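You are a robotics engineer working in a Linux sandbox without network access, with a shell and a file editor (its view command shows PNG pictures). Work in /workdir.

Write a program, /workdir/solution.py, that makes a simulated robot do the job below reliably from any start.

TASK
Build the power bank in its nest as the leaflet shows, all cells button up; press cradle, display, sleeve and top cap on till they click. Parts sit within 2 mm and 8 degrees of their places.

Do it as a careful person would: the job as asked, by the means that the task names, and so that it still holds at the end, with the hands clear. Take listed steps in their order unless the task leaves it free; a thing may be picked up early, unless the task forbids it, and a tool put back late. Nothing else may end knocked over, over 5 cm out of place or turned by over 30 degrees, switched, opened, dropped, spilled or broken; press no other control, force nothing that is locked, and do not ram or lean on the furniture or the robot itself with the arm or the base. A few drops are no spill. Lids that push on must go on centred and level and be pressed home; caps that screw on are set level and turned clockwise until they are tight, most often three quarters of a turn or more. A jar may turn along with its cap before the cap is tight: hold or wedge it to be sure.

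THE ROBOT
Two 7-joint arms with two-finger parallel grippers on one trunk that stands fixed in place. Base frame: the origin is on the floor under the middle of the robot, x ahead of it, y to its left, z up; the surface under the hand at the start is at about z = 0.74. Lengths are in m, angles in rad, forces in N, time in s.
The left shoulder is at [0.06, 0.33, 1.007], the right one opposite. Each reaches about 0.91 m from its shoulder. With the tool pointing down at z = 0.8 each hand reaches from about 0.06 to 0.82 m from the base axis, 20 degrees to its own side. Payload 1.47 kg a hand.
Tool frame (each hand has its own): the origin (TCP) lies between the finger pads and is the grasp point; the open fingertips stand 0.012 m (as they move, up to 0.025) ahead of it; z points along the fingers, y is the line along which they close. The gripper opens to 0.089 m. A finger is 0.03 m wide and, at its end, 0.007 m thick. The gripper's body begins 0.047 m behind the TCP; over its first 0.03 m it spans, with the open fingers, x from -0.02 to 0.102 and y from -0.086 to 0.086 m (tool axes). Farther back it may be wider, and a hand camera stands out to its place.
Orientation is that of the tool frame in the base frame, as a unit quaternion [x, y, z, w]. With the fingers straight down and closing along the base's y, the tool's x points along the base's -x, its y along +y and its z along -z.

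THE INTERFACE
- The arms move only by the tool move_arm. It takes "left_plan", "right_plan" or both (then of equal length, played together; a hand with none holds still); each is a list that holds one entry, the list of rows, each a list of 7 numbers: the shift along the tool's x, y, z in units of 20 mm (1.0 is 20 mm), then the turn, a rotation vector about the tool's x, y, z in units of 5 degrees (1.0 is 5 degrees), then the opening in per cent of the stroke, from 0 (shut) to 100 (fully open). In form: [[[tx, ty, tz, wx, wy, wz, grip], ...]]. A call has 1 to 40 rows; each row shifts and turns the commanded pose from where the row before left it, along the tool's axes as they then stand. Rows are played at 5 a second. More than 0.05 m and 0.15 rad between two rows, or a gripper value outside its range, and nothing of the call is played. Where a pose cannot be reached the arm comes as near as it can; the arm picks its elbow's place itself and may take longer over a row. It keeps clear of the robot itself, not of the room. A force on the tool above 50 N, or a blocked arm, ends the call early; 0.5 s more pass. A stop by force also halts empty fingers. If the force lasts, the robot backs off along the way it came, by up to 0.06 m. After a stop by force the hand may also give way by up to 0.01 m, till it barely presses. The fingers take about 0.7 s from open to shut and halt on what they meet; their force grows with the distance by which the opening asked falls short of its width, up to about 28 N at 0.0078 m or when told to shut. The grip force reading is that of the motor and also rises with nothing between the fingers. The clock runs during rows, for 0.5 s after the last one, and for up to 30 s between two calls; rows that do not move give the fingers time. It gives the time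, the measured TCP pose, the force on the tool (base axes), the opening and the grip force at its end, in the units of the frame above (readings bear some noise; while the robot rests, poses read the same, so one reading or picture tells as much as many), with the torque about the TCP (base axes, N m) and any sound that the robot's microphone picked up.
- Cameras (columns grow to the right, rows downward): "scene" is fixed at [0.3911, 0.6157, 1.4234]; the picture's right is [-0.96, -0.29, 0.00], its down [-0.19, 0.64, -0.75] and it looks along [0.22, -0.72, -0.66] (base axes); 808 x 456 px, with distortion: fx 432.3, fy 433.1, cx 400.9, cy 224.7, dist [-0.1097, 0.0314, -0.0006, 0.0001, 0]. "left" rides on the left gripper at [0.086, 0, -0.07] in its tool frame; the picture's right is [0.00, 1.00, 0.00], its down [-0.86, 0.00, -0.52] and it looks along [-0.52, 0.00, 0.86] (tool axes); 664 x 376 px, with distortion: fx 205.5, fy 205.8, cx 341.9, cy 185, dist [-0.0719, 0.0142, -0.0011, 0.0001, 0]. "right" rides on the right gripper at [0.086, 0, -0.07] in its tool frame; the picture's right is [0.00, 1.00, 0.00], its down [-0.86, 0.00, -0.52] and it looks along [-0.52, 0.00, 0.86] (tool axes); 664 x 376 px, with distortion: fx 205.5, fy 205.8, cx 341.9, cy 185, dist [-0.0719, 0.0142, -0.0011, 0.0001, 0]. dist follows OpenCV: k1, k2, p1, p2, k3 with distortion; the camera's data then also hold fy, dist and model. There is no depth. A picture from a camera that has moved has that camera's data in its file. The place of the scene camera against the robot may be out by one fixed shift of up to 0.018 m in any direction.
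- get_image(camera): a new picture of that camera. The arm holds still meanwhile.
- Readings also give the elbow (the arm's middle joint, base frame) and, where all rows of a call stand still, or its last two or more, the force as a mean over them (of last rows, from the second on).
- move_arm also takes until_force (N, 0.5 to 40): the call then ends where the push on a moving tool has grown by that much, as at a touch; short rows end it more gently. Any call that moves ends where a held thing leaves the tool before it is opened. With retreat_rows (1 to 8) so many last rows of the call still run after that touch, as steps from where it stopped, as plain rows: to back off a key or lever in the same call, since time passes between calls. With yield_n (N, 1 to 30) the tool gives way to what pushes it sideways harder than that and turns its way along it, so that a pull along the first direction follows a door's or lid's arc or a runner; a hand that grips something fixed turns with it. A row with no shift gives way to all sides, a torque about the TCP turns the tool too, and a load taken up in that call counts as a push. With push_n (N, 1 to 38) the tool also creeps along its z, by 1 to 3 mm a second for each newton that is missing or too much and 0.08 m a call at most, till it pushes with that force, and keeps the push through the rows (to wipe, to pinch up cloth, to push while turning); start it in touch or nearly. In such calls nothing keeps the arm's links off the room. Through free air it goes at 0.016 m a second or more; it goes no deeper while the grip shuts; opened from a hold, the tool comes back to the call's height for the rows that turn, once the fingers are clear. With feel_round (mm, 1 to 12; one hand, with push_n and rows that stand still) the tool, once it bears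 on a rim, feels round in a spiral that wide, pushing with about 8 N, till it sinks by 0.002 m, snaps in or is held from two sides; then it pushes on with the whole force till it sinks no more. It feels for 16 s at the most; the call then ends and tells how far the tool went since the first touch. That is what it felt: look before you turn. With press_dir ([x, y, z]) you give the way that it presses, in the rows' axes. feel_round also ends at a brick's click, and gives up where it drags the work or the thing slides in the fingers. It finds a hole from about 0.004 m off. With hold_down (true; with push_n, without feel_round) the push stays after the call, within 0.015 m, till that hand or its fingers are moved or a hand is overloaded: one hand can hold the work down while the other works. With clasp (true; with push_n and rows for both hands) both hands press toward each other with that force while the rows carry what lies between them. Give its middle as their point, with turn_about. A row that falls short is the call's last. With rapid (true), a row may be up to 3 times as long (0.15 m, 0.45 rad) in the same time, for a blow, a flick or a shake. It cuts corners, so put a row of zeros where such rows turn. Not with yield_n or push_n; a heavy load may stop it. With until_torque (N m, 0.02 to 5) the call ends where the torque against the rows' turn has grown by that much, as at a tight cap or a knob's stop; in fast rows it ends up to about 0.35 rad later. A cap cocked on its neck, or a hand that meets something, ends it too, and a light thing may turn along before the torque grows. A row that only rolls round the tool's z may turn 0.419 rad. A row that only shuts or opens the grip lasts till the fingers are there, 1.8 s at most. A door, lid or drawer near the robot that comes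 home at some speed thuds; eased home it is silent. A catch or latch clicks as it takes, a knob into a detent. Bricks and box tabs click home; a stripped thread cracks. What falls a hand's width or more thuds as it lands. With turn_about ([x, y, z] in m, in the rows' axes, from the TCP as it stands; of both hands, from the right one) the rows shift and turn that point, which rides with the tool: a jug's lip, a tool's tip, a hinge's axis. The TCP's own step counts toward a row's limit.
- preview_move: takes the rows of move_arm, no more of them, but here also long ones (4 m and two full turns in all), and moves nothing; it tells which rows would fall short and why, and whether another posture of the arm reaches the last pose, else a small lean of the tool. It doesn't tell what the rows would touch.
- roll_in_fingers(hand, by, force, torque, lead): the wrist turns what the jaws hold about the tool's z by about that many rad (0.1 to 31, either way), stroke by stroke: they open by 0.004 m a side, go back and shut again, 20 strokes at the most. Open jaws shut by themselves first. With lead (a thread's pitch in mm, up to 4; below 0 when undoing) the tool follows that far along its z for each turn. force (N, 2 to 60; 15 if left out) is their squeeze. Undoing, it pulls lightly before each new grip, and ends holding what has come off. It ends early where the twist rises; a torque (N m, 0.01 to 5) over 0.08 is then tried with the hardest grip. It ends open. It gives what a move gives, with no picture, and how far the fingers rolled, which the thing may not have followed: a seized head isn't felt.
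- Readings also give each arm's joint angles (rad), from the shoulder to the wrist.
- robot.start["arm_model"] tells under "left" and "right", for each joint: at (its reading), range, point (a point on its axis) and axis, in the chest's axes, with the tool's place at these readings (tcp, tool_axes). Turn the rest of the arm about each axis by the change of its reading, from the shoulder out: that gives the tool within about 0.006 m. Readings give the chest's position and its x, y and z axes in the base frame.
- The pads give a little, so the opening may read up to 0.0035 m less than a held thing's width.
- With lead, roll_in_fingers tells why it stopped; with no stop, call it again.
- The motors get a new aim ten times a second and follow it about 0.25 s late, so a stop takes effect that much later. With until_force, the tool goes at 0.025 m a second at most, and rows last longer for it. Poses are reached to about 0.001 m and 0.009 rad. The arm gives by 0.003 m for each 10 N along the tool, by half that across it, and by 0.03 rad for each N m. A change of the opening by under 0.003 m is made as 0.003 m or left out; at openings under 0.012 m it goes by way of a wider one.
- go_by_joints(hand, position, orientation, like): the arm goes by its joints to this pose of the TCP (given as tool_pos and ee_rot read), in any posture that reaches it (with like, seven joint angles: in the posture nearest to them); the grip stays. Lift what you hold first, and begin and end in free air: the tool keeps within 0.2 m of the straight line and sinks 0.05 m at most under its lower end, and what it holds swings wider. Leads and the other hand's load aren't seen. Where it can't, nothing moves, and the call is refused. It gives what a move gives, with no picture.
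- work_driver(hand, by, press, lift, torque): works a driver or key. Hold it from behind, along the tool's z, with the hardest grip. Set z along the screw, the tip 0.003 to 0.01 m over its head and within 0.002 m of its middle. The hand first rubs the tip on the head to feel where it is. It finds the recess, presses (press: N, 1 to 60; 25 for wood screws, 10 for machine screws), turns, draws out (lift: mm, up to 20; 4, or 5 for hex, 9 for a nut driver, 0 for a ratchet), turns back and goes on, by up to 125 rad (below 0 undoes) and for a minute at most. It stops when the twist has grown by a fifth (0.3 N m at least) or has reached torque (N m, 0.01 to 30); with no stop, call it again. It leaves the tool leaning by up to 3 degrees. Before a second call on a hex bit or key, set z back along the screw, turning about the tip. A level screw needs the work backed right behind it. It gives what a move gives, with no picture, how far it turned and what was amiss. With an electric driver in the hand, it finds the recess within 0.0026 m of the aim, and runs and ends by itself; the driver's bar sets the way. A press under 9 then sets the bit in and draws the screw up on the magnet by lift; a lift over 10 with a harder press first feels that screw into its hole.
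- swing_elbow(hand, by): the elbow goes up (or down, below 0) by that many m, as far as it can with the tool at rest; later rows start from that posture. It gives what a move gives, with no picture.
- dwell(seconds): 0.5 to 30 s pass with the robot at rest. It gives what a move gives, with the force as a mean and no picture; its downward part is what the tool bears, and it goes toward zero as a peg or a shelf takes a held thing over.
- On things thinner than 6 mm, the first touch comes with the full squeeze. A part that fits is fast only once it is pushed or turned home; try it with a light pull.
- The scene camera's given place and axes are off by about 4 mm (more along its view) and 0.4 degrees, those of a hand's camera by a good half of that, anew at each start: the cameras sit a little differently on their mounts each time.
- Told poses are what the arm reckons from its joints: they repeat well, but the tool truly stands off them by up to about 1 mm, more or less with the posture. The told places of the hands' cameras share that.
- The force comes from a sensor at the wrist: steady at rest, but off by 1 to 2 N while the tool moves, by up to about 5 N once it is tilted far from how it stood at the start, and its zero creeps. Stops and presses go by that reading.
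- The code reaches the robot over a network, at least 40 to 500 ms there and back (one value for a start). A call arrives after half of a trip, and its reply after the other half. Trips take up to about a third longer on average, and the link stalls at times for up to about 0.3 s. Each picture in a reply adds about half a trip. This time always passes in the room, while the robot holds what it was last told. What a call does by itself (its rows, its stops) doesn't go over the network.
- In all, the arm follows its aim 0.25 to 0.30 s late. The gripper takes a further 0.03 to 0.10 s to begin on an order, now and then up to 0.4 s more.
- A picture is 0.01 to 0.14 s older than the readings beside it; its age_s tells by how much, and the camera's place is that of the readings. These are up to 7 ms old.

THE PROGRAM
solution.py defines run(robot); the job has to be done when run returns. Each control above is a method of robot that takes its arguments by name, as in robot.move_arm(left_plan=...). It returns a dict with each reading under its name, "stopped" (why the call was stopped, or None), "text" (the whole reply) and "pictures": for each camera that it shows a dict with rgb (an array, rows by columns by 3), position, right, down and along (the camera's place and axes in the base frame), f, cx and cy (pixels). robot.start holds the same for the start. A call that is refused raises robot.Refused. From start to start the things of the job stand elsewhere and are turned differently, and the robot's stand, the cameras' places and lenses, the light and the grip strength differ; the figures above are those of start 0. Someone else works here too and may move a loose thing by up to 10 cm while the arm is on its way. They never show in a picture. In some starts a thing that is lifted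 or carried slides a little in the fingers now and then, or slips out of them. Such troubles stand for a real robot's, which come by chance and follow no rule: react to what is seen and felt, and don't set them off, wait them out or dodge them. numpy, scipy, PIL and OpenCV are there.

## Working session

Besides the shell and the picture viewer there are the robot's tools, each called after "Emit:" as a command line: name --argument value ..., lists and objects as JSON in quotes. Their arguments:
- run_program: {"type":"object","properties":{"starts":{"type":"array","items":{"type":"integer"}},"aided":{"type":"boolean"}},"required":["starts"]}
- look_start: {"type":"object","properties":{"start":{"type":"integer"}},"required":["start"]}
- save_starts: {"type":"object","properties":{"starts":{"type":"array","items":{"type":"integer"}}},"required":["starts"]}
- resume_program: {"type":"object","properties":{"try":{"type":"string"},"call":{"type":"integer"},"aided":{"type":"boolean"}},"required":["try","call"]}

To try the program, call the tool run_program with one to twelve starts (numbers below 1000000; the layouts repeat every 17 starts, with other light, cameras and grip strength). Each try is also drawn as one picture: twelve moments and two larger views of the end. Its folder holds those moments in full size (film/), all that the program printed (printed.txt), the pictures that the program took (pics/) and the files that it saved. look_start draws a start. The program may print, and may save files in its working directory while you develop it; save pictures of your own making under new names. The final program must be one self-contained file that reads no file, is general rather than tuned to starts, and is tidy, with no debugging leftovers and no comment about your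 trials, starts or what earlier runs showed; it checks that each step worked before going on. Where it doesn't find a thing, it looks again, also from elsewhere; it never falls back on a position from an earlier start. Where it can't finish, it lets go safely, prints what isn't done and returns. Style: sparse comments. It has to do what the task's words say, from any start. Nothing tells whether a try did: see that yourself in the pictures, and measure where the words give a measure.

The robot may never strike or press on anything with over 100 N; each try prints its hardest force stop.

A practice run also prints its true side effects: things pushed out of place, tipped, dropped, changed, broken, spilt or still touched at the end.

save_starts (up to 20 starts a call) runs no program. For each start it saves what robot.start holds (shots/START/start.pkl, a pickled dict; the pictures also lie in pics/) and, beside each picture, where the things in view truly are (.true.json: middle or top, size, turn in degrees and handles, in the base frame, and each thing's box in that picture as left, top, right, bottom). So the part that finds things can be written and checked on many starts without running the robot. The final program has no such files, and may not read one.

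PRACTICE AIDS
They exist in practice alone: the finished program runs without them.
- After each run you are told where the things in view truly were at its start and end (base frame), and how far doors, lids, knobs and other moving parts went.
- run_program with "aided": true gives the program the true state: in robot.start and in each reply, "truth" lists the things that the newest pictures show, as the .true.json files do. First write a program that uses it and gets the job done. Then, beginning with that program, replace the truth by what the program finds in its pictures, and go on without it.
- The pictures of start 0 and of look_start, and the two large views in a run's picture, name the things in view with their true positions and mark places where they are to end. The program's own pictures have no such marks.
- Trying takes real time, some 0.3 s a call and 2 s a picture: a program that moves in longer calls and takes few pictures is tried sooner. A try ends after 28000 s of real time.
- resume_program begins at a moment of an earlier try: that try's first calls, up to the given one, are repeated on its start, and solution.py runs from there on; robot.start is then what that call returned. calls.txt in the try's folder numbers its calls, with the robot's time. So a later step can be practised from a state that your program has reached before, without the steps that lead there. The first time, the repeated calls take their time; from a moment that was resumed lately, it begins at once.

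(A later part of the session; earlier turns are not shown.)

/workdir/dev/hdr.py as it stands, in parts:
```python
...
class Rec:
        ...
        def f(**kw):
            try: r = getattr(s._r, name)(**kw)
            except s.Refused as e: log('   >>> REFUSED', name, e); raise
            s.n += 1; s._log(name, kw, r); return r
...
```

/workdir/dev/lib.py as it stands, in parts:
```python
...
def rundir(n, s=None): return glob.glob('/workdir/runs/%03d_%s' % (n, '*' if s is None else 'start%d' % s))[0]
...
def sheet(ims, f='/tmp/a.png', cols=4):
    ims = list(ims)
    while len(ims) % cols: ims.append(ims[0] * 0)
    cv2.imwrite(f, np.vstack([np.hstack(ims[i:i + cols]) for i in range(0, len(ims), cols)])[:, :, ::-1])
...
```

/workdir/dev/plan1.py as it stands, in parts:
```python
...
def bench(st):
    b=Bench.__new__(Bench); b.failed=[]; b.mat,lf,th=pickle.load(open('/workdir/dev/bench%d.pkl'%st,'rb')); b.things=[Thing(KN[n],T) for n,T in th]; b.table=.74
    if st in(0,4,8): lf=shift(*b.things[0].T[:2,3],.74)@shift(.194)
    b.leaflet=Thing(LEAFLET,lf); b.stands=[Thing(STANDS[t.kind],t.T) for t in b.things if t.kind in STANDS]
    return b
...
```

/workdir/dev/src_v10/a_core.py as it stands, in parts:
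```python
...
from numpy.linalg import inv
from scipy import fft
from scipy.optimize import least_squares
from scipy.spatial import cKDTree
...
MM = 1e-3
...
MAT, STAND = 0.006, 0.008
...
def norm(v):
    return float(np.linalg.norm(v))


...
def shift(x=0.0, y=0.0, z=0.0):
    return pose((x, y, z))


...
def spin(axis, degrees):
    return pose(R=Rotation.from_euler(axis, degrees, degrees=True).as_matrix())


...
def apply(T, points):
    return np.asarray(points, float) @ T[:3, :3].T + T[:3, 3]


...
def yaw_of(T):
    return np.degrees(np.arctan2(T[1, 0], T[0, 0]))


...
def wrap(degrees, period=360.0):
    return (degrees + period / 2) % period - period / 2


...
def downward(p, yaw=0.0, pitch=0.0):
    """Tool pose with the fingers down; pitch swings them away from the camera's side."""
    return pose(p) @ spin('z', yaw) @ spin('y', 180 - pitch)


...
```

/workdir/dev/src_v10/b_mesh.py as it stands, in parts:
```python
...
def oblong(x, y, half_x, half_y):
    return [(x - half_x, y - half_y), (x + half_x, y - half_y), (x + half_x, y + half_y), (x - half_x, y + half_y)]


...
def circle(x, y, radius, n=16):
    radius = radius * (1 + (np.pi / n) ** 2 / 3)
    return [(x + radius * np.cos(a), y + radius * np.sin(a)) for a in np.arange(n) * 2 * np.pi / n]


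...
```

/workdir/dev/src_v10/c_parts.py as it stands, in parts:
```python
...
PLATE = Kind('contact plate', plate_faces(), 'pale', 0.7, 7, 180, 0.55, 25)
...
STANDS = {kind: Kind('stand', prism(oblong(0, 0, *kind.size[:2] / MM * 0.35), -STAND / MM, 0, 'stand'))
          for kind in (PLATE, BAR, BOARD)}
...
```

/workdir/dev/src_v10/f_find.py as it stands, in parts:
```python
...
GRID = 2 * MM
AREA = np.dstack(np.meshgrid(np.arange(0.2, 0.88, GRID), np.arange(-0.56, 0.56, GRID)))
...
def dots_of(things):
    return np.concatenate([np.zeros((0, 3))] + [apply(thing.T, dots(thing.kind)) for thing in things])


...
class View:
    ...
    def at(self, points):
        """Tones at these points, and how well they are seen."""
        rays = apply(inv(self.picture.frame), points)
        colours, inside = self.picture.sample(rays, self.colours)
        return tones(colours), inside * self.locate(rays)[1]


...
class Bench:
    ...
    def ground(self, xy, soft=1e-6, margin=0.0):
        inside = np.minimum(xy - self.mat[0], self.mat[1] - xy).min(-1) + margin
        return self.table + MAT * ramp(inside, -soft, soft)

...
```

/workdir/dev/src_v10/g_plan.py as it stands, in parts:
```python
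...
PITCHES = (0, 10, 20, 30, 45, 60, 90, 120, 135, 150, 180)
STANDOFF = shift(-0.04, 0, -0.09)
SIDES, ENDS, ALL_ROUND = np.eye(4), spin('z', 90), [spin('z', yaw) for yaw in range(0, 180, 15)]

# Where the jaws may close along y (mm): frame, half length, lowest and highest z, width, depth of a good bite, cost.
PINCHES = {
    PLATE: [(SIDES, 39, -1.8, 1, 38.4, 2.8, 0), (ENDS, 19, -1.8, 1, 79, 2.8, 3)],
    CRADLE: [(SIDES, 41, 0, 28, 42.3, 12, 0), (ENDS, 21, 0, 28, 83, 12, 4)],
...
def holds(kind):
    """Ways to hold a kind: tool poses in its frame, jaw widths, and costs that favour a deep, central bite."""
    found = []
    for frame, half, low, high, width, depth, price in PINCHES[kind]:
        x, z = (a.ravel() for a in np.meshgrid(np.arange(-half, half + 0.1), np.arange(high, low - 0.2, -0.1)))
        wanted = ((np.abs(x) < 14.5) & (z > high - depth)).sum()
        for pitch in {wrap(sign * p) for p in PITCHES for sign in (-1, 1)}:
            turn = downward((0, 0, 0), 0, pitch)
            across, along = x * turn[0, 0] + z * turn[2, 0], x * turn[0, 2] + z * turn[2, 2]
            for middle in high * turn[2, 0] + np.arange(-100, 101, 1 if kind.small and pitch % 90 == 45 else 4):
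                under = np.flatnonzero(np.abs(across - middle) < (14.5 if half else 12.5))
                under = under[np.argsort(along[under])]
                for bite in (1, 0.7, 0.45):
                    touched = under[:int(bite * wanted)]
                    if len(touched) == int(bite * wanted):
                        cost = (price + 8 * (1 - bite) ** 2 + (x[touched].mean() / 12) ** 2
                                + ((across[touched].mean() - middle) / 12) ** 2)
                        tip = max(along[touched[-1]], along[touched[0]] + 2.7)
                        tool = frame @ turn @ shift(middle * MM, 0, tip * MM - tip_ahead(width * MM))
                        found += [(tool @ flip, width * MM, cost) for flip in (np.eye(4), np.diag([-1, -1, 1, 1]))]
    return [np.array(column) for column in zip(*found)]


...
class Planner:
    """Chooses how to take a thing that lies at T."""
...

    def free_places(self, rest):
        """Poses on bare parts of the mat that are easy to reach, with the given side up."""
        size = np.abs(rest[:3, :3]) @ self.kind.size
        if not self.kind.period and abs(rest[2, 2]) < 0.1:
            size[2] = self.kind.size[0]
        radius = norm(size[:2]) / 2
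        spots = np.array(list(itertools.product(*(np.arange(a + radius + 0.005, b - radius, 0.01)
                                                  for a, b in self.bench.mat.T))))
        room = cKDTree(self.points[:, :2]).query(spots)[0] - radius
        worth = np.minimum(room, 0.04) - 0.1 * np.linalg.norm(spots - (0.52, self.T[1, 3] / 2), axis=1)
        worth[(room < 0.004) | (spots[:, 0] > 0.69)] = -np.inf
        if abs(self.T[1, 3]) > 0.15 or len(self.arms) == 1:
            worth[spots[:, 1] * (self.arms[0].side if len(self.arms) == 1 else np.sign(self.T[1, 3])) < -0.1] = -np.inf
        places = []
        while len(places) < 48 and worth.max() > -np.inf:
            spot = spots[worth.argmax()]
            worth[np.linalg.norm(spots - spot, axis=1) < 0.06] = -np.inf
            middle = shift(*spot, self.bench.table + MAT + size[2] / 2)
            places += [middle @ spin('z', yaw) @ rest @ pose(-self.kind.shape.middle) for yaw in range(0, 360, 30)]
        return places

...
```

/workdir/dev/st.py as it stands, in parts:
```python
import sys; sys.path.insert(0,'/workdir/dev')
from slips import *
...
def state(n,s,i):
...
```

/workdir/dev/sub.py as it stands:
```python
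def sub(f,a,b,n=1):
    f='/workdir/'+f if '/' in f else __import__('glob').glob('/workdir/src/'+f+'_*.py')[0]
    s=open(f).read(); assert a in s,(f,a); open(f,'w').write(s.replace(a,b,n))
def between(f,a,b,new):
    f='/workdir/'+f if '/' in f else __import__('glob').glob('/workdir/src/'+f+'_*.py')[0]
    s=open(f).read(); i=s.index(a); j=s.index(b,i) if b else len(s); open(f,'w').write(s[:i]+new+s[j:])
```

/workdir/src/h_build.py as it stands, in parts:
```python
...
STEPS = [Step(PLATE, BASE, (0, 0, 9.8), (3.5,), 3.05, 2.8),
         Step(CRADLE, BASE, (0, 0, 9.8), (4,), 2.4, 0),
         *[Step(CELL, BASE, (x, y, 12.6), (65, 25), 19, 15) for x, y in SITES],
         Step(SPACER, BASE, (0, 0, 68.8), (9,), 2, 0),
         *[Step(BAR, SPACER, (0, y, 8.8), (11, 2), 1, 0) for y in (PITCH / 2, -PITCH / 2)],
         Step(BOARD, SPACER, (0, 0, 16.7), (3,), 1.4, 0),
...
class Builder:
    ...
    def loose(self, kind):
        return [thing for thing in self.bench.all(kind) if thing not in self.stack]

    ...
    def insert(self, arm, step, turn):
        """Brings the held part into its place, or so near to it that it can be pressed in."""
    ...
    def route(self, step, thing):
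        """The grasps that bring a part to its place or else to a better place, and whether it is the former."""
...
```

```bash
cd /workdir; cat > /tmp/p.py <<'E'
import sys; sys.path.insert(0,'/workdir/dev')
from sub import *
sub('g',"""        x, z = (a.ravel() for a in np.meshgrid(np.arange(-half, half + 0.1), np.arange(high, low - 0.2, -0.1)))
        wanted = ((np.abs(x) < 14.5) & (z > high - depth)).sum()
        for pitch in {wrap(sign * p) for p in PITCHES for sign in (-1, 1)}:
            turn = downward((0, 0, 0), 0, pitch)
""","""        x, level = (a.ravel() for a in np.meshgrid(np.arange(-half, half + 0.1), np.arange(high, low - 0.2, -0.1)))
        wanted = ((np.abs(x) < 14.5) & (level > high - depth)).sum()
        for pitch in {wrap(sign * p) for p in PITCHES for sign in (-1, 1)}:
            turn, z = downward((0, 0, 0), 0, pitch), high - level if kind in STANDS and low < 0 and abs(pitch) > 90 else level
""")
sub('g',"""# Where the jaws may close along y (mm): frame, half length, lowest and highest z, width, depth of a good bite, cost.
""","""# Where the jaws may close along y (mm): frame, half length, lowest and highest z, width, depth of a good bite, cost.
# The fingertips must reach past the edges of thin parts, hence the lowest z under these.
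""")
sub('g',"""    def free_places(self, rest):
""",'''    def slide_way(self):
        """Poses along which the plate can be slid, round other things, till one end stands out over the mat's edge."""
        area, pitch, yaws = AREA[::2, ::2], 2 * GRID, np.arange(0, 180, 15)
        spots = np.round((self.points[:, :2] - area[0, 0]) / pitch).astype(int).clip(0, np.array(area.shape[1::-1]) - 1)
        heights = np.zeros(area.shape[:2], np.float32)
        np.maximum.at(heights, (spots[:, 1], spots[:, 0]), self.points[:, 2] - self.bench.table - MAT)
        near = (np.arange(-22, 23) + 1j * np.arange(-22, 23)[:, None]) * pitch
        inside, tolls, costs = self.bench.ground(area, 0.04) - self.bench.table, [], []
        for yaw in yaws:
            along = np.exp(1j * np.radians(yaw))
            x, y = np.abs((near / along).real), np.abs((near / along).imag)

            def hits(height, half_x, half_y):
                return cv2.filter2D((heights > height).astype(np.float32), -1, np.float32((x < half_x) & (y < half_y)))

            hand = hits(0.033, 0.075, 0.022) + hits(0.075, 0.06, 0.07)
            tolls.append(1 + 4 * (hits(MM, 0.044, 0.024) + hand) + 200 * (inside < 0.59 * MAT) + 9 * (area[..., 0] > 0.68))
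            ends = [area + side * 0.04 * np.array([along.real, along.imag]) for side in (-1, 1)]
            out = np.minimum(*(self.bench.ground(end, margin=0.028) for end in ends)) == self.bench.table
            costs.append(np.where(out, 10 * tolls[-1] + hits(MM, 0.05, 0.045), 1e6))
        costs, tolls = np.float32(costs), np.float32(tolls)
        for _ in range(150):
            costs = np.minimum(costs, tolls + ndimage.grey_erosion(costs, structure=-STRIDES, mode='wrap'))
        middle, yaw = apply(self.T, PLATE.shape.middle)[:2], yaw_of(self.T)
        node = np.round([yaw / 15, *((middle - area[0, 0]) / pitch)[::-1]]).astype(int)
        way = [np.r_[middle, yaw]]
        for _ in range(150):
            nodes = node + np.argwhere(np.ones((3, 3, 3))) - 1
            worth = costs[tuple((nodes % costs.shape).T)]
            if worth.min() >= worth[13]:
                break
            node = nodes[np.argmin(np.where(worth < worth[13], worth + STRIDES.ravel(), np.inf))]
            way.append(np.r_[area[node[1], node[2]], 15 * node[0]])
        way = [way[0], *ndimage.uniform_filter1d(way, 3, axis=0)[1:-1], way[-1]]
        return [shift(x, y, self.bench.table + MAT) @ spin('z', yaw) for x, y, yaw in way]

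    def free_places(self, rest):
''')
sub('g',"""STANDOFF = shift""","""STRIDES = np.linalg.norm(np.argwhere(np.ones((3, 3, 3))) - 1, axis=1).reshape(3, 3, 3)
STANDOFF = shift""")
sub('a',"from scipy import fft\n","from scipy import fft, ndimage\n")
E
python3 /tmp/p.py; cat > /tmp/g.py <<'E'
import sys; sys.path.insert(0,'/workdir/dev')
from st import *
rng=np.random.default_rng(0); ims=[]
for n,s,st in [(33,82,94)]+[(46,s,44) for s in (105,108,110,111,113,114,115)]:
    st=st if n==33 else min(int(f.split('state')[-1][:-4]) for f in glob.glob(rundir(n,s)+'/state*'))
    B=state(n,s,st); t,=B.loose(PLATE)
    if n!=33:
        pts=dots_of([o for o in B.bench.things+B.bench.stands if o is not t])
        for _ in range(3000):
            T=shift(*(t.middle[:2]+(.04,-.05)+rng.normal(0,.04,2)),B.bench.table+MAT)@spin('z',-90+rng.normal(0,30))
            q=np.abs(apply(inv(T),pts))
            if not ((q[:,0]<.04)&(q[:,1]<.02)).any(): break
        t.T=T
    t0=time.time(); P=Planner(B.bench,B.arms,t); W=P.slide_way(); print(s,len(W),round(time.time()-t0,1),B.bench.mat.ravel(),W[-1][:2,3],yaw_of(W[-1]))
    t.T=W[-1]; g,d=B.route(STEPS[0],t); print('   ',d,[(x.arm.hand,round(x.cost,1),x.hold[:3,3]/MM) for x in g])
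    im=np.full((400,300,3),255,np.uint8); px=lambda p:np.round((np.asarray(p)[...,:2]-(.36,t.middle[1]-.2))*1000).astype(np.int32)
    cv2.rectangle(im,tuple(px(B.bench.mat[0]).tolist()),tuple(px(B.bench.mat[1]).tolist()),(200,240,200),-1)
    for p in P.points: cv2.circle(im,tuple(px(p).tolist()),1,(0,0,0) if p[2]>.78 else (130,130,130),-1)
    for i,T in enumerate(W):
        if i%3==0 or i==len(W)-1: cv2.polylines(im,[px(apply(T,np.c_[oblong(0,0,39.5,19.2),np.zeros(4)]*MM))],True,(255,0,0) if i==0 else (0,0,255),1)
    ims.append(cv2.resize(im,None,fx=.75,fy=.75,interpolation=cv2.INTER_AREA))
sheet(ims)
E
python3 /tmp/g.py
```

```text
82 19 1.8 [ 0.448 -0.372  0.738  0.304] [0.456 0.028] 165.00000000000003
    True [('right', np.float64(6.2), array([ 0.   , 12.   , 14.002]))]
105 6 1.7 [ 0.442 -0.372  0.738  0.302] [0.452 0.044] -180.0
    True [('left', np.float64(8.0), array([12.102,  0.   , 23.561]))]
108 14 1.7 [ 0.442 -0.274  0.738  0.402] [0.452 0.132] -15.000000000000002
    True [('left', np.float64(3.9), array([-0.   , -0.   , 13.902]))]
110 27 1.7 [ 0.492 -0.372  0.788  0.302] [0.5  0.16] -15.000000000000002
    True [('left', np.float64(4.3), array([-0.   , -0.   , 13.902]))]
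111 9 1.7 [ 0.442 -0.372  0.738  0.304] [0.452 0.016] -15.000000000000002
    True [('right', np.float64(4.3), array([-0.   , -0.   , 13.902]))]
113 10 1.7 [ 0.442 -0.372  0.738  0.302] [0.452 0.048] -15.000000000000002
    True [('right', np.float64(4.4), array([-0.   , -0.   , 13.902]))]
114 11 1.7 [ 0.442 -0.322  0.738  0.352] [0.452 0.06 ] -15.000000000000002
    True [('left', np.float64(4.3), array([-0.   , -0.   , 13.902]))]
115 18 1.7 [ 0.492 -0.422  0.788  0.254] [ 0.5   -0.024] -15.000000000000002
    True [('right', np.float64(4.0), array([-0.   , -0.   , 13.902]))]
```

View /tmp/a.png

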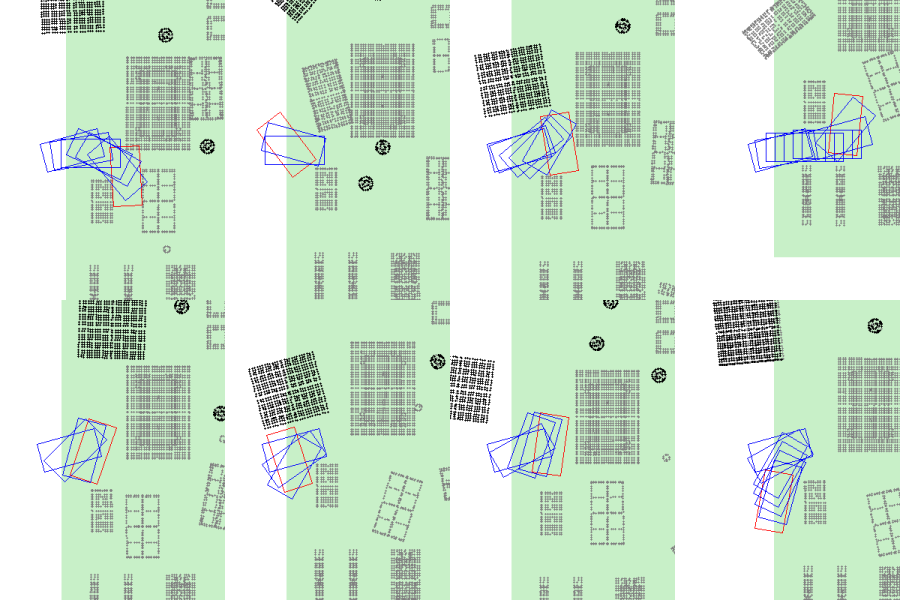

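```bash
cd /workdir; ls; wc -l src/*.py; diff -r src dev/src_v10
```

```text
dev
pics
runs
shots
solution.py
src
start0
   101 src/a_core.py
    85 src/b_mesh.py
   162 src/c_parts.py
   249 src/d_vision.py
   198 src/e_arm.py
   480 src/f_find.py
   309 src/g_plan.py
   642 src/h_build.py
  2226 total
diff -r src/a_core.py dev/src_v10/a_core.py
11c11
< from scipy import fft, ndimage
---
> from scipy import fft
diff -r src/g_plan.py dev/src_v10/g_plan.py
6d5
< STRIDES = np.linalg.norm(np.argwhere(np.ones((3, 3, 3))) - 1, axis=1).reshape(3, 3, 3)
11d9
< # The fingertips must reach past the edges of thin parts, hence the lowest z under these.
33,34c31,32
<         x, level = (a.ravel() for a in np.meshgrid(np.arange(-half, half + 0.1), np.arange(high, low - 0.2, -0.1)))
<         wanted = ((np.abs(x) < 14.5) & (level > high - depth)).sum()
---
>         x, z = (a.ravel() for a in np.meshgrid(np.arange(-half, half + 0.1), np.arange(high, low - 0.2, -0.1)))
>         wanted = ((np.abs(x) < 14.5) & (z > high - depth)).sum()
36c34
<             turn, z = downward((0, 0, 0), 0, pitch), high - level if kind in STANDS and low < 0 and abs(pitch) > 90 else level
---
>             turn = downward((0, 0, 0), 0, pitch)
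248,283d245
< 
<     def slide_way(self):
<         """Poses along which the plate can be slid, round other things, till one end stands out over the mat's edge."""
<         area, pitch, yaws = AREA[::2, ::2], 2 * GRID, np.arange(0, 180, 15)
<         spots = np.round((self.points[:, :2] - area[0, 0]) / pitch).astype(int).clip(0, np.array(area.shape[1::-1]) - 1)
<         heights = np.zeros(area.shape[:2], np.float32)
<         np.maximum.at(heights, (spots[:, 1], spots[:, 0]), self.points[:, 2] - self.bench.table - MAT)
<         near = (np.arange(-22, 23) + 1j * np.arange(-22, 23)[:, None]) * pitch
<         inside, tolls, costs = self.bench.ground(area, 0.04) - self.bench.table, [], []
<         for yaw in yaws:
<             along = np.exp(1j * np.radians(yaw))
<             x, y = np.abs((near / along).real), np.abs((near / along).imag)
< 
<             def hits(height, half_x, half_y):
<                 return cv2.filter2D((heights > height).astype(np.float32), -1, np.float32((x < half_x) & (y < half_y)))
< 
<             hand = hits(0.033, 0.075, 0.022) + hits(0.075, 0.06, 0.07)
<             tolls.append(1 + 4 * (hits(MM, 0.044, 0.024) + hand) + 200 * (inside < 0.59 * MAT) + 9 * (area[..., 0] > 0.68))
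<             ends = [area + side * 0.04 * np.array([along.real, along.imag]) for side in (-1, 1)]
<             out = np.minimum(*(self.bench.ground(end, margin=0.028) for end in ends)) == self.bench.table
<             costs.append(np.where(out, 10 * tolls[-1] + hits(MM, 0.05, 0.045), 1e6))
<         costs, tolls = np.float32(costs), np.float32(tolls)
<         for _ in range(150):
<             costs = np.minimum(costs, tolls + ndimage.grey_erosion(costs, structure=-STRIDES, mode='wrap'))
<         middle, yaw = apply(self.T, PLATE.shape.middle)[:2], yaw_of(self.T)
<         node = np.round([yaw / 15, *((middle - area[0, 0]) / pitch)[::-1]]).astype(int)
<         way = [np.r_[middle, yaw]]
<         for _ in range(150):
<             nodes = node + np.argwhere(np.ones((3, 3, 3))) - 1
<             worth = costs[tuple((nodes % costs.shape).T)]
<             if worth.min() >= worth[13]:
<                 break
<             node = nodes[np.argmin(np.where(worth < worth[13], worth + STRIDES.ravel(), np.inf))]
<             way.append(np.r_[area[node[1], node[2]], 15 * node[0]])
<         way = [way[0], *ndimage.uniform_filter1d(way, 3, axis=0)[1:-1], way[-1]]
<         return [shift(x, y, self.bench.table + MAT) @ spin('z', yaw) for x, y, yaw in way]
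```

```bash
cd /workdir; cat src/g_plan.py
```

```text
# ---------------------------------------------------------------- choosing grasps

PITCHES = (0, 10, 20, 30, 45, 60, 90, 120, 135, 150, 180)
STRIDES = np.linalg.norm(np.argwhere(np.ones((3, 3, 3))) - 1, axis=1).reshape(3, 3, 3)
STANDOFF = shift(-0.04, 0, -0.09)
SIDES, ENDS, ALL_ROUND = np.eye(4), spin('z', 90), [spin('z', yaw) for yaw in range(0, 180, 15)]

# Where the jaws may close along y (mm): frame, half length, lowest and highest z, width, depth of a good bite, cost.
# The fingertips must reach past the edges of thin parts, hence the lowest z under these.
PINCHES = {
    PLATE: [(SIDES, 39, -1.8, 1, 38.4, 2.8, 0), (ENDS, 19, -1.8, 1, 79, 2.8, 3)],
    CRADLE: [(SIDES, 41, 0, 28, 42.3, 12, 0), (ENDS, 21, 0, 28, 83, 12, 4)],
    CELL: [(frame, 0, 0, 64.2, 18.4, 12, 0) for frame in ALL_ROUND]
          + [(frame @ shift(z=0.0326) @ spin('x', 90), 3, -3, 3, 65.3, 6, 12) for frame in (SIDES, ENDS)],
    SPACER: [(SIDES, 41, 0, 10.4, 42.3, 8, 0), (ENDS, 20, 0, 10.4, 83, 8, 4)],
    BAR: [(SIDES, 7, 1, 7.6, 2.1, 4.8, 0), (ENDS, 5, -2, 1.2, 78.3, 3.2, 15)],
    BOARD: [(SIDES, 38, -4, 1.7, 36.8, 5.7, 0), (shift(-0.026), 7, 4, 11.8, 22.7, 7, 9)],
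    DISPLAY: [(SIDES, 12, 0, 9.5, 14, 6, 0), (ENDS, 7, 0, 9.5, 24, 6, 0.2)],
    BUTTON: [(frame, 0, 0, 10, 8.7, 6.5, 0) for frame in ALL_ROUND],
    SLEEVE: [(SIDES, 43, 0, 82, 46.8, 20, 0), (shift(z=0.041) @ spin('x', 90), 43, -23, 23, 82, 15, 4)]
            + [(shift(x) @ ENDS, 22, 0, 82, 1.8, 9, 30) for x in (-0.0429, 0.0429)],
    CAP: [(SIDES, 43, 4, 13, 46.8, 7, 0)],
}


@functools.cache
def holds(kind):
    """Ways to hold a kind: tool poses in its frame, jaw widths, and costs that favour a deep, central bite."""
    found = []
    for frame, half, low, high, width, depth, price in PINCHES[kind]:
        x, level = (a.ravel() for a in np.meshgrid(np.arange(-half, half + 0.1), np.arange(high, low - 0.2, -0.1)))
        wanted = ((np.abs(x) < 14.5) & (level > high - depth)).sum()
        for pitch in {wrap(sign * p) for p in PITCHES for sign in (-1, 1)}:
            turn, z = downward((0, 0, 0), 0, pitch), high - level if kind in STANDS and low < 0 and abs(pitch) > 90 else level
            across, along = x * turn[0, 0] + z * turn[2, 0], x * turn[0, 2] + z * turn[2, 2]
            for middle in high * turn[2, 0] + np.arange(-100, 101, 1 if kind.small and pitch % 90 == 45 else 4):
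                under = np.flatnonzero(np.abs(across - middle) < (14.5 if half else 12.5))
                under = under[np.argsort(along[under])]
                for bite in (1, 0.7, 0.45):
                    touched = under[:int(bite * wanted)]
                    if len(touched) == int(bite * wanted):
                        cost = (price + 8 * (1 - bite) ** 2 + (x[touched].mean() / 12) ** 2
                                + ((across[touched].mean() - middle) / 12) ** 2)
                        tip = max(along[touched[-1]], along[touched[0]] + 2.7)
                        tool = frame @ turn @ shift(middle * MM, 0, tip * MM - tip_ahead(width * MM))
                        found += [(tool @ flip, width * MM, cost) for flip in (np.eye(4), np.diag([-1, -1, 1, 1]))]
    return [np.array(column) for column in zip(*found)]


@functools.cache
def gripper_boxes(opening):
    """Lowest and highest corners of boxes round the gripper, in the tool's frame."""
    y, tip = opening / 2 / MM, tip_ahead(opening) / MM
    jaw = [(14.5, y, y + 7, -38, 0), (16, y, y + 7, -38, -1.5), (8, y + 7, y + 14.2, -48, -7.8),
           (16, y + 2, y + 19, -55, -38), (16, y + 2, y + 31, -75, -43), (16, 13, y + 42, -80, -52)]
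    boxes = [((-x, min(s * y0, s * y1), tip + z0), (x, max(s * y0, s * y1), tip + z1))
             for x, y0, y1, z0, z1 in jaw for s in (-1, 1)]
    boxes += [((-22, -50, -77), (22, 50, -47)), ((-62, -50, -290), (68, 50, -75)), ((68, -22, -110), (118, 22, -58))]
    return np.array(boxes) * MM


def gripper_corners(tool, opening):
    return apply(tool, gripper_boxes(opening)[:, list(itertools.product((0, 1), repeat=3)), range(3)].reshape(-1, 3))


def clearance(tool, opening, points):
    boxes = gripper_boxes(opening)
    points = apply(inv(tool), points)
    points = points[((points > boxes.min((0, 1)) - 0.02) & (points < boxes.max((0, 1)) + 0.02)).all(1)][:, None]
    outside = np.maximum(boxes[:, 0] - points, points - boxes[:, 1]).clip(0)
    return np.sqrt(np.einsum('ijk,ijk->ij', outside, outside).min(initial=0.02 ** 2))


def apart(*grasps):
    """How near the grippers come to each other when they share a thing, at the most."""
    a, b = (grasp.hold[:3, :3].T for grasp in grasps)
    axes = np.r_[a, b, np.cross(a[:, None], b).reshape(-1, 3)]
    axes /= np.linalg.norm(axes, axis=1, keepdims=True) + 1e-6
    a, b = (np.r_[gripper_corners(grasp.hold, grasp.width), gripper_corners(grasp.hold, grasp.opening)]
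            .reshape(-1, 8, 3) @ axes.T for grasp in grasps)
    return np.maximum(a.min(1)[:, None] - b.max(1), b.min(1) - a.max(1)[:, None]).max(2).min()


def backed_off(tool, opening, kind, T):
    """The tool drawn back along its fingers until they are over the thing at T."""
    tips = gripper_corners(tool, opening)[:32, 2].min()
    return tool @ shift(z=(apply(T, kind.shape.corners)[:, 2].max() + 0.007 - tips) / tool[2, 2])


def still_suits(grasp, before, now):
    change = offsets(inv(before @ grasp.hold) @ now @ grasp.hold)
    return norm(change[:3]) < 6 and norm(change[3:]) < 10


def wrist_cost(joints):
    return 0.5 * (joints[6] / 2) ** 4 + 0.1 * joints[6] ** 2


def cost_of(grasps):
    return sum(grasp.cost for grasp in grasps) if grasps else np.inf


Grasp = collections.namedtuple('Grasp', 'cost arm hold width opening goal')


class Planner:
    """Chooses how to take a thing that lies at T."""

    def __init__(self, bench, arms, thing, T=None):
        self.bench, self.arms, self.thing, self.kind = bench, arms, thing, thing.kind
        self.T, self.ceiling, self.strains = thing.T if T is None else T, bench.ceiling(thing), {}
        others = [other for other in bench.things + [bench.leaflet] if other is not thing]
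        others += [stand for stand in bench.stands if norm((stand.T - self.T)[:3, 3]) > 4 * MM]
        self.points = dots_of(others)

    def crowding(self, T, hold, opening, least):
        """Cost of the gripper's way to the thing at T; infinite if it comes nearer to anything than `least`."""
        tool = T @ hold
        corners, away = gripper_corners(tool, opening), backed_off(tool, opening, self.kind, T)
        floor = (corners[:, 2] - self.bench.ground(corners[:, :2], margin=0.012)).min()
        if floor < 0.4 * MM or not self.bench.has_room_for(away) or clearance(hold, opening, dots(self.kind)) < 1.2 * MM:
            return np.inf
        points, room = self.points[np.abs(self.points - tool[:3, 3] + 0.08 * tool[:3, 2]).max(1) < 0.22], np.inf
        for stage in (tool, (tool + away) / 2, away, raised(away, 0.025)):
            room = min(room, clearance(stage, opening, points))
            if room < least:
                return np.inf
        return 4 * ramp(room, 6 * least, 0) ** 2 + 2 * ramp(floor, 3 * MM, 0) ** 2

    def strain(self, arm, T, hold):
        """Cost of the arm's posture at a hold, and high enough over it to carry the thing."""
        tool = T @ hold
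        key = arm, *np.round(tool[:3] * (20, 20, 20, 100)).flat
        if key not in self.strains:
            rise = self.ceiling - apply(T, self.kind.shape.corners)[:, 2].min()
            across = -arm.side * (tool[1, 3] - 0.15 * tool[1, 2])
            joints = arm.chain.solve(raised(tool, max(rise, 0) + 0.015)) if across < 0.17 else None
            failed = sum(norm(offsets(inv(other) @ tool)) < 25 for other in self.bench.failed)
            self.strains[key] = np.inf if joints is None or arm.chain.solve(tool) is None else (
                wrist_cost(joints) + 0.3 * joints[4] ** 2 + ramp(across, -0.15, 0.15) + failed ** 3)
        return self.strains[key]

    def ranked(self, *places):
        """The holds that lean little at all these places, each with its width and cost, the cheapest first."""
        poses, widths, costs = holds(self.kind)
        for place in places:
            lean = np.degrees(np.arccos(np.clip(-poses[:, :3, 2] @ place[2, :3], -1, 1)))
            costs = np.where((lean < 62) & (np.abs(poses[:, :3, 1] @ place[2, :3]) < 0.7),
                             costs + (lean / (22 if place is self.T else 18)) ** 2 + 5 * (lean > 52), np.inf)
        return [(poses[i], widths[i], costs[i]) for i in np.argsort(costs) if costs[i] < np.inf]

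    def squeeze(self, hold, width):
        """Cost of getting the open jaws round the thing where it lies, and their opening."""
        openings = min(width + 0.011, STROKE), min(width + 0.005, STROKE)
        return min((self.crowding(self.T, hold, opening, 1.5 * MM) + 0.7 * i, opening) for i, opening in enumerate(openings))

    def best(self, goals, drop=0.0):
        """A cheap grasp that brings the thing to one of the goals, which all have the same side up."""
        best = Grasp(np.inf, *[None] * 5)
        for tried, (hold, width, cost) in enumerate(self.ranked(self.T, goals[0]) if goals else ()):
            if cost + 0.7 + tried / 400 >= best.cost:
                break
            if cost + 0.3 + min(self.strain(arm, self.T, hold) for arm in self.arms) >= best.cost:
                continue
            squeeze, opening = self.squeeze(hold, width)
            for arm, goal in itertools.product(self.arms, goals):
                total = cost + squeeze + self.strain(arm, self.T, hold)
                total += self.strain(arm, goal, hold) if total < best.cost else 0
                total += self.crowding(raised(goal, drop), hold, width + 0.004, 0.4 * MM) if total < best.cost else 0
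                if total < best.cost:
                    best = Grasp(total, arm, hold, width, opening, goal)
        return [best] if best.arm else []

    def lay(self, places):
        """A grasp that lays the thing down. A small one may have to be let go a little over its place, since the
        fingers' corners stand out beyond it."""
        return self.best(places) or self.best(places * int(self.kind.small), 0.02)

    def takings(self):
        """Grasps of the thing where it is, whatever becomes of it."""
        for arm in self.arms:
            if arm.load is self.thing:
                return [Grasp(0, arm, inv(arm.held), arm.width, min(arm.width + 0.006, STROKE), None)]
        found = []
        for hold, width, cost in self.ranked(self.T):
            if len(found) < 250 and min(self.strain(arm, self.T, hold) for arm in self.arms) < np.inf:
                squeeze, opening = self.squeeze(hold, width)
                grasps = [Grasp(cost + squeeze + self.strain(arm, self.T, hold), arm, hold, width, opening, None)
                          for arm in self.arms]
                found += [grasp for grasp in grasps if grasp.cost < np.inf]
        return sorted(found, key=lambda grasp: grasp.cost)

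    def meeting(self, first, second):
        """Cost and pose of the thing in the air where both hands can hold it."""
        key = first.arm, *np.round(np.r_[first.hold[:3, :3], second.hold[:3, :3]], 2).flat
        if key not in self.strains:
            line = unit(first.hold[:3, 2] - second.hold[:3, 2]) * second.arm.side
            turn = pose(R=Rotation.align_vectors([(0, 1, 0)], [line])[0].as_matrix())
            options = []
            for roll in range(0, 360, 30):
                T = shift(0.43, 0, self.ceiling) @ spin('y', roll) @ turn @ pose(-self.kind.shape.middle)
                rise = 0.03 + self.ceiling - min(gripper_corners(T @ g.hold, g.opening)[:, 2].min() for g in (first, second))
                T, cost = raised(T, rise), 10 * rise
                for grasp, back in itertools.product((first, second), (np.eye(4), STANDOFF)):
                    joints = grasp.arm.chain.solve(T @ grasp.hold @ back) if cost < np.inf else None
                    cost += np.inf if joints is None else wrist_cost(joints) / 2 + 3 * max((T @ grasp.hold)[2, 2], 0)
                options.append((cost, T))
            self.strains[key] = min(options, key=lambda option: option[0])
        return self.strains[key]

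    def relay(self, goals, drop=0.0):
        """Two grasps that bring the thing to one of the goals by passing it from hand to hand."""
        firsts, best, limit = self.takings(), [], np.inf
        for hold, width, cost in self.ranked(goals[0])[:200] if firsts and goals else ():
            cost += 2 * min(cost, 3)
            for arm in self.arms if cost + firsts[0].cost + 2 < limit else ():
                extra, i = min((self.strain(arm, goal, hold)
                                + self.crowding(raised(goal, drop), hold, width + 0.004, 0.4 * MM), i)
                               for i, goal in enumerate(goals))
                second = Grasp(cost + extra, arm, hold, width, min(width + 0.011, STROKE), goals[i])
                for first in firsts:
                    facing = -first.hold[:3, 2] @ hold[:3, 2]
                    total = first.cost + second.cost + 2 * (1 - facing)
                    if first.arm is arm or facing < -0.1 or total + 1 >= limit or (room := apart(first, second)) < MM:
                        continue
                    strain, meeting = self.meeting(first, second)
                    total += strain + 5 * ramp(room, 6 * MM, 0) ** 2
                    if total < limit:
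                        best, limit = [first._replace(cost=total - second.cost, goal=meeting), second], total
        return best

    def shuffle(self):
        """A grasp that at least brings the thing to an open place: upright, or else with its top outward."""
        now = self.T[2, :3]
        sides = [*np.eye(3)[:2], *-np.eye(3)[:2]] if self.kind.period else [unit(now * (1, 1, 0) + 1e-9)]
        best, limit = [], np.inf
        for up in (UP, *sides, -UP):
            size = self.kind.size
            steady = np.abs(up) @ size < 4 * size.min() or abs(up[2]) == 1
            if steady and up @ now > -0.6 and 40 * (1 - up[2]) < limit:
                places = self.free_places(pose(R=Rotation.align_vectors([UP], [up])[0].as_matrix()))
                grasps = self.lay([T for T in places if abs(T[2, 2]) + T[1, 2] * np.sign(T[1, 3]) > 0.9])
                if cost_of(grasps) + 40 * (1 - up[2]) < limit:
                    best, limit = grasps, cost_of(grasps) + 40 * (1 - up[2])
        return best

    def slide_way(self):
        """Poses along which the plate can be slid, round other things, till one end stands out over the mat's edge."""
        area, pitch, yaws = AREA[::2, ::2], 2 * GRID, np.arange(0, 180, 15)
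        spots = np.round((self.points[:, :2] - area[0, 0]) / pitch).astype(int).clip(0, np.array(area.shape[1::-1]) - 1)
        heights = np.zeros(area.shape[:2], np.float32)
        np.maximum.at(heights, (spots[:, 1], spots[:, 0]), self.points[:, 2] - self.bench.table - MAT)
        near = (np.arange(-22, 23) + 1j * np.arange(-22, 23)[:, None]) * pitch
        inside, tolls, costs = self.bench.ground(area, 0.04) - self.bench.table, [], []
        for yaw in yaws:
            along = np.exp(1j * np.radians(yaw))
            x, y = np.abs((near / along).real), np.abs((near / along).imag)

            def hits(height, half_x, half_y):
                return cv2.filter2D((heights > height).astype(np.float32), -1, np.float32((x < half_x) & (y < half_y)))

            hand = hits(0.033, 0.075, 0.022) + hits(0.075, 0.06, 0.07)
            tolls.append(1 + 4 * (hits(MM, 0.044, 0.024) + hand) + 200 * (inside < 0.59 * MAT) + 9 * (area[..., 0] > 0.68))
            ends = [area + side * 0.04 * np.array([along.real, along.imag]) for side in (-1, 1)]
            out = np.minimum(*(self.bench.ground(end, margin=0.028) for end in ends)) == self.bench.table
            costs.append(np.where(out, 10 * tolls[-1] + hits(MM, 0.05, 0.045), 1e6))
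        costs, tolls = np.float32(costs), np.float32(tolls)
        for _ in range(150):
            costs = np.minimum(costs, tolls + ndimage.grey_erosion(costs, structure=-STRIDES, mode='wrap'))
        middle, yaw = apply(self.T, PLATE.shape.middle)[:2], yaw_of(self.T)
        node = np.round([yaw / 15, *((middle - area[0, 0]) / pitch)[::-1]]).astype(int)
        way = [np.r_[middle, yaw]]
        for _ in range(150):
            nodes = node + np.argwhere(np.ones((3, 3, 3))) - 1
            worth = costs[tuple((nodes % costs.shape).T)]
            if worth.min() >= worth[13]:
                break
            node = nodes[np.argmin(np.where(worth < worth[13], worth + STRIDES.ravel(), np.inf))]
            way.append(np.r_[area[node[1], node[2]], 15 * node[0]])
        way = [way[0], *ndimage.uniform_filter1d(way, 3, axis=0)[1:-1], way[-1]]
        return [shift(x, y, self.bench.table + MAT) @ spin('z', yaw) for x, y, yaw in way]

    def free_places(self, rest):
        """Poses on bare parts of the mat that are easy to reach, with the given side up."""
        size = np.abs(rest[:3, :3]) @ self.kind.size
        if not self.kind.period and abs(rest[2, 2]) < 0.1:
            size[2] = self.kind.size[0]
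        radius = norm(size[:2]) / 2
        spots = np.array(list(itertools.product(*(np.arange(a + radius + 0.005, b - radius, 0.01)
                                                  for a, b in self.bench.mat.T))))
        room = cKDTree(self.points[:, :2]).query(spots)[0] - radius
        worth = np.minimum(room, 0.04) - 0.1 * np.linalg.norm(spots - (0.52, self.T[1, 3] / 2), axis=1)
        worth[(room < 0.004) | (spots[:, 0] > 0.69)] = -np.inf
        if abs(self.T[1, 3]) > 0.15 or len(self.arms) == 1:
            worth[spots[:, 1] * (self.arms[0].side if len(self.arms) == 1 else np.sign(self.T[1, 3])) < -0.1] = -np.inf
        places = []
        while len(places) < 48 and worth.max() > -np.inf:
            spot = spots[worth.argmax()]
            worth[np.linalg.norm(spots - spot, axis=1) < 0.06] = -np.inf
            middle = shift(*spot, self.bench.table + MAT + size[2] / 2)
            places += [middle @ spin('z', yaw) @ rest @ pose(-self.kind.shape.middle) for yaw in range(0, 360, 30)]
        return places

    def free_stands(self):
        others = [other for other in self.bench.all(self.kind) if other is not self.thing]
        return [stand.T @ spin('z', yaw) for stand in self.bench.stands for yaw in (0, 180)
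                if stand.kind is STANDS.get(self.kind) and all(norm(t.middle - stand.middle) > 0.015 for t in others)]
```

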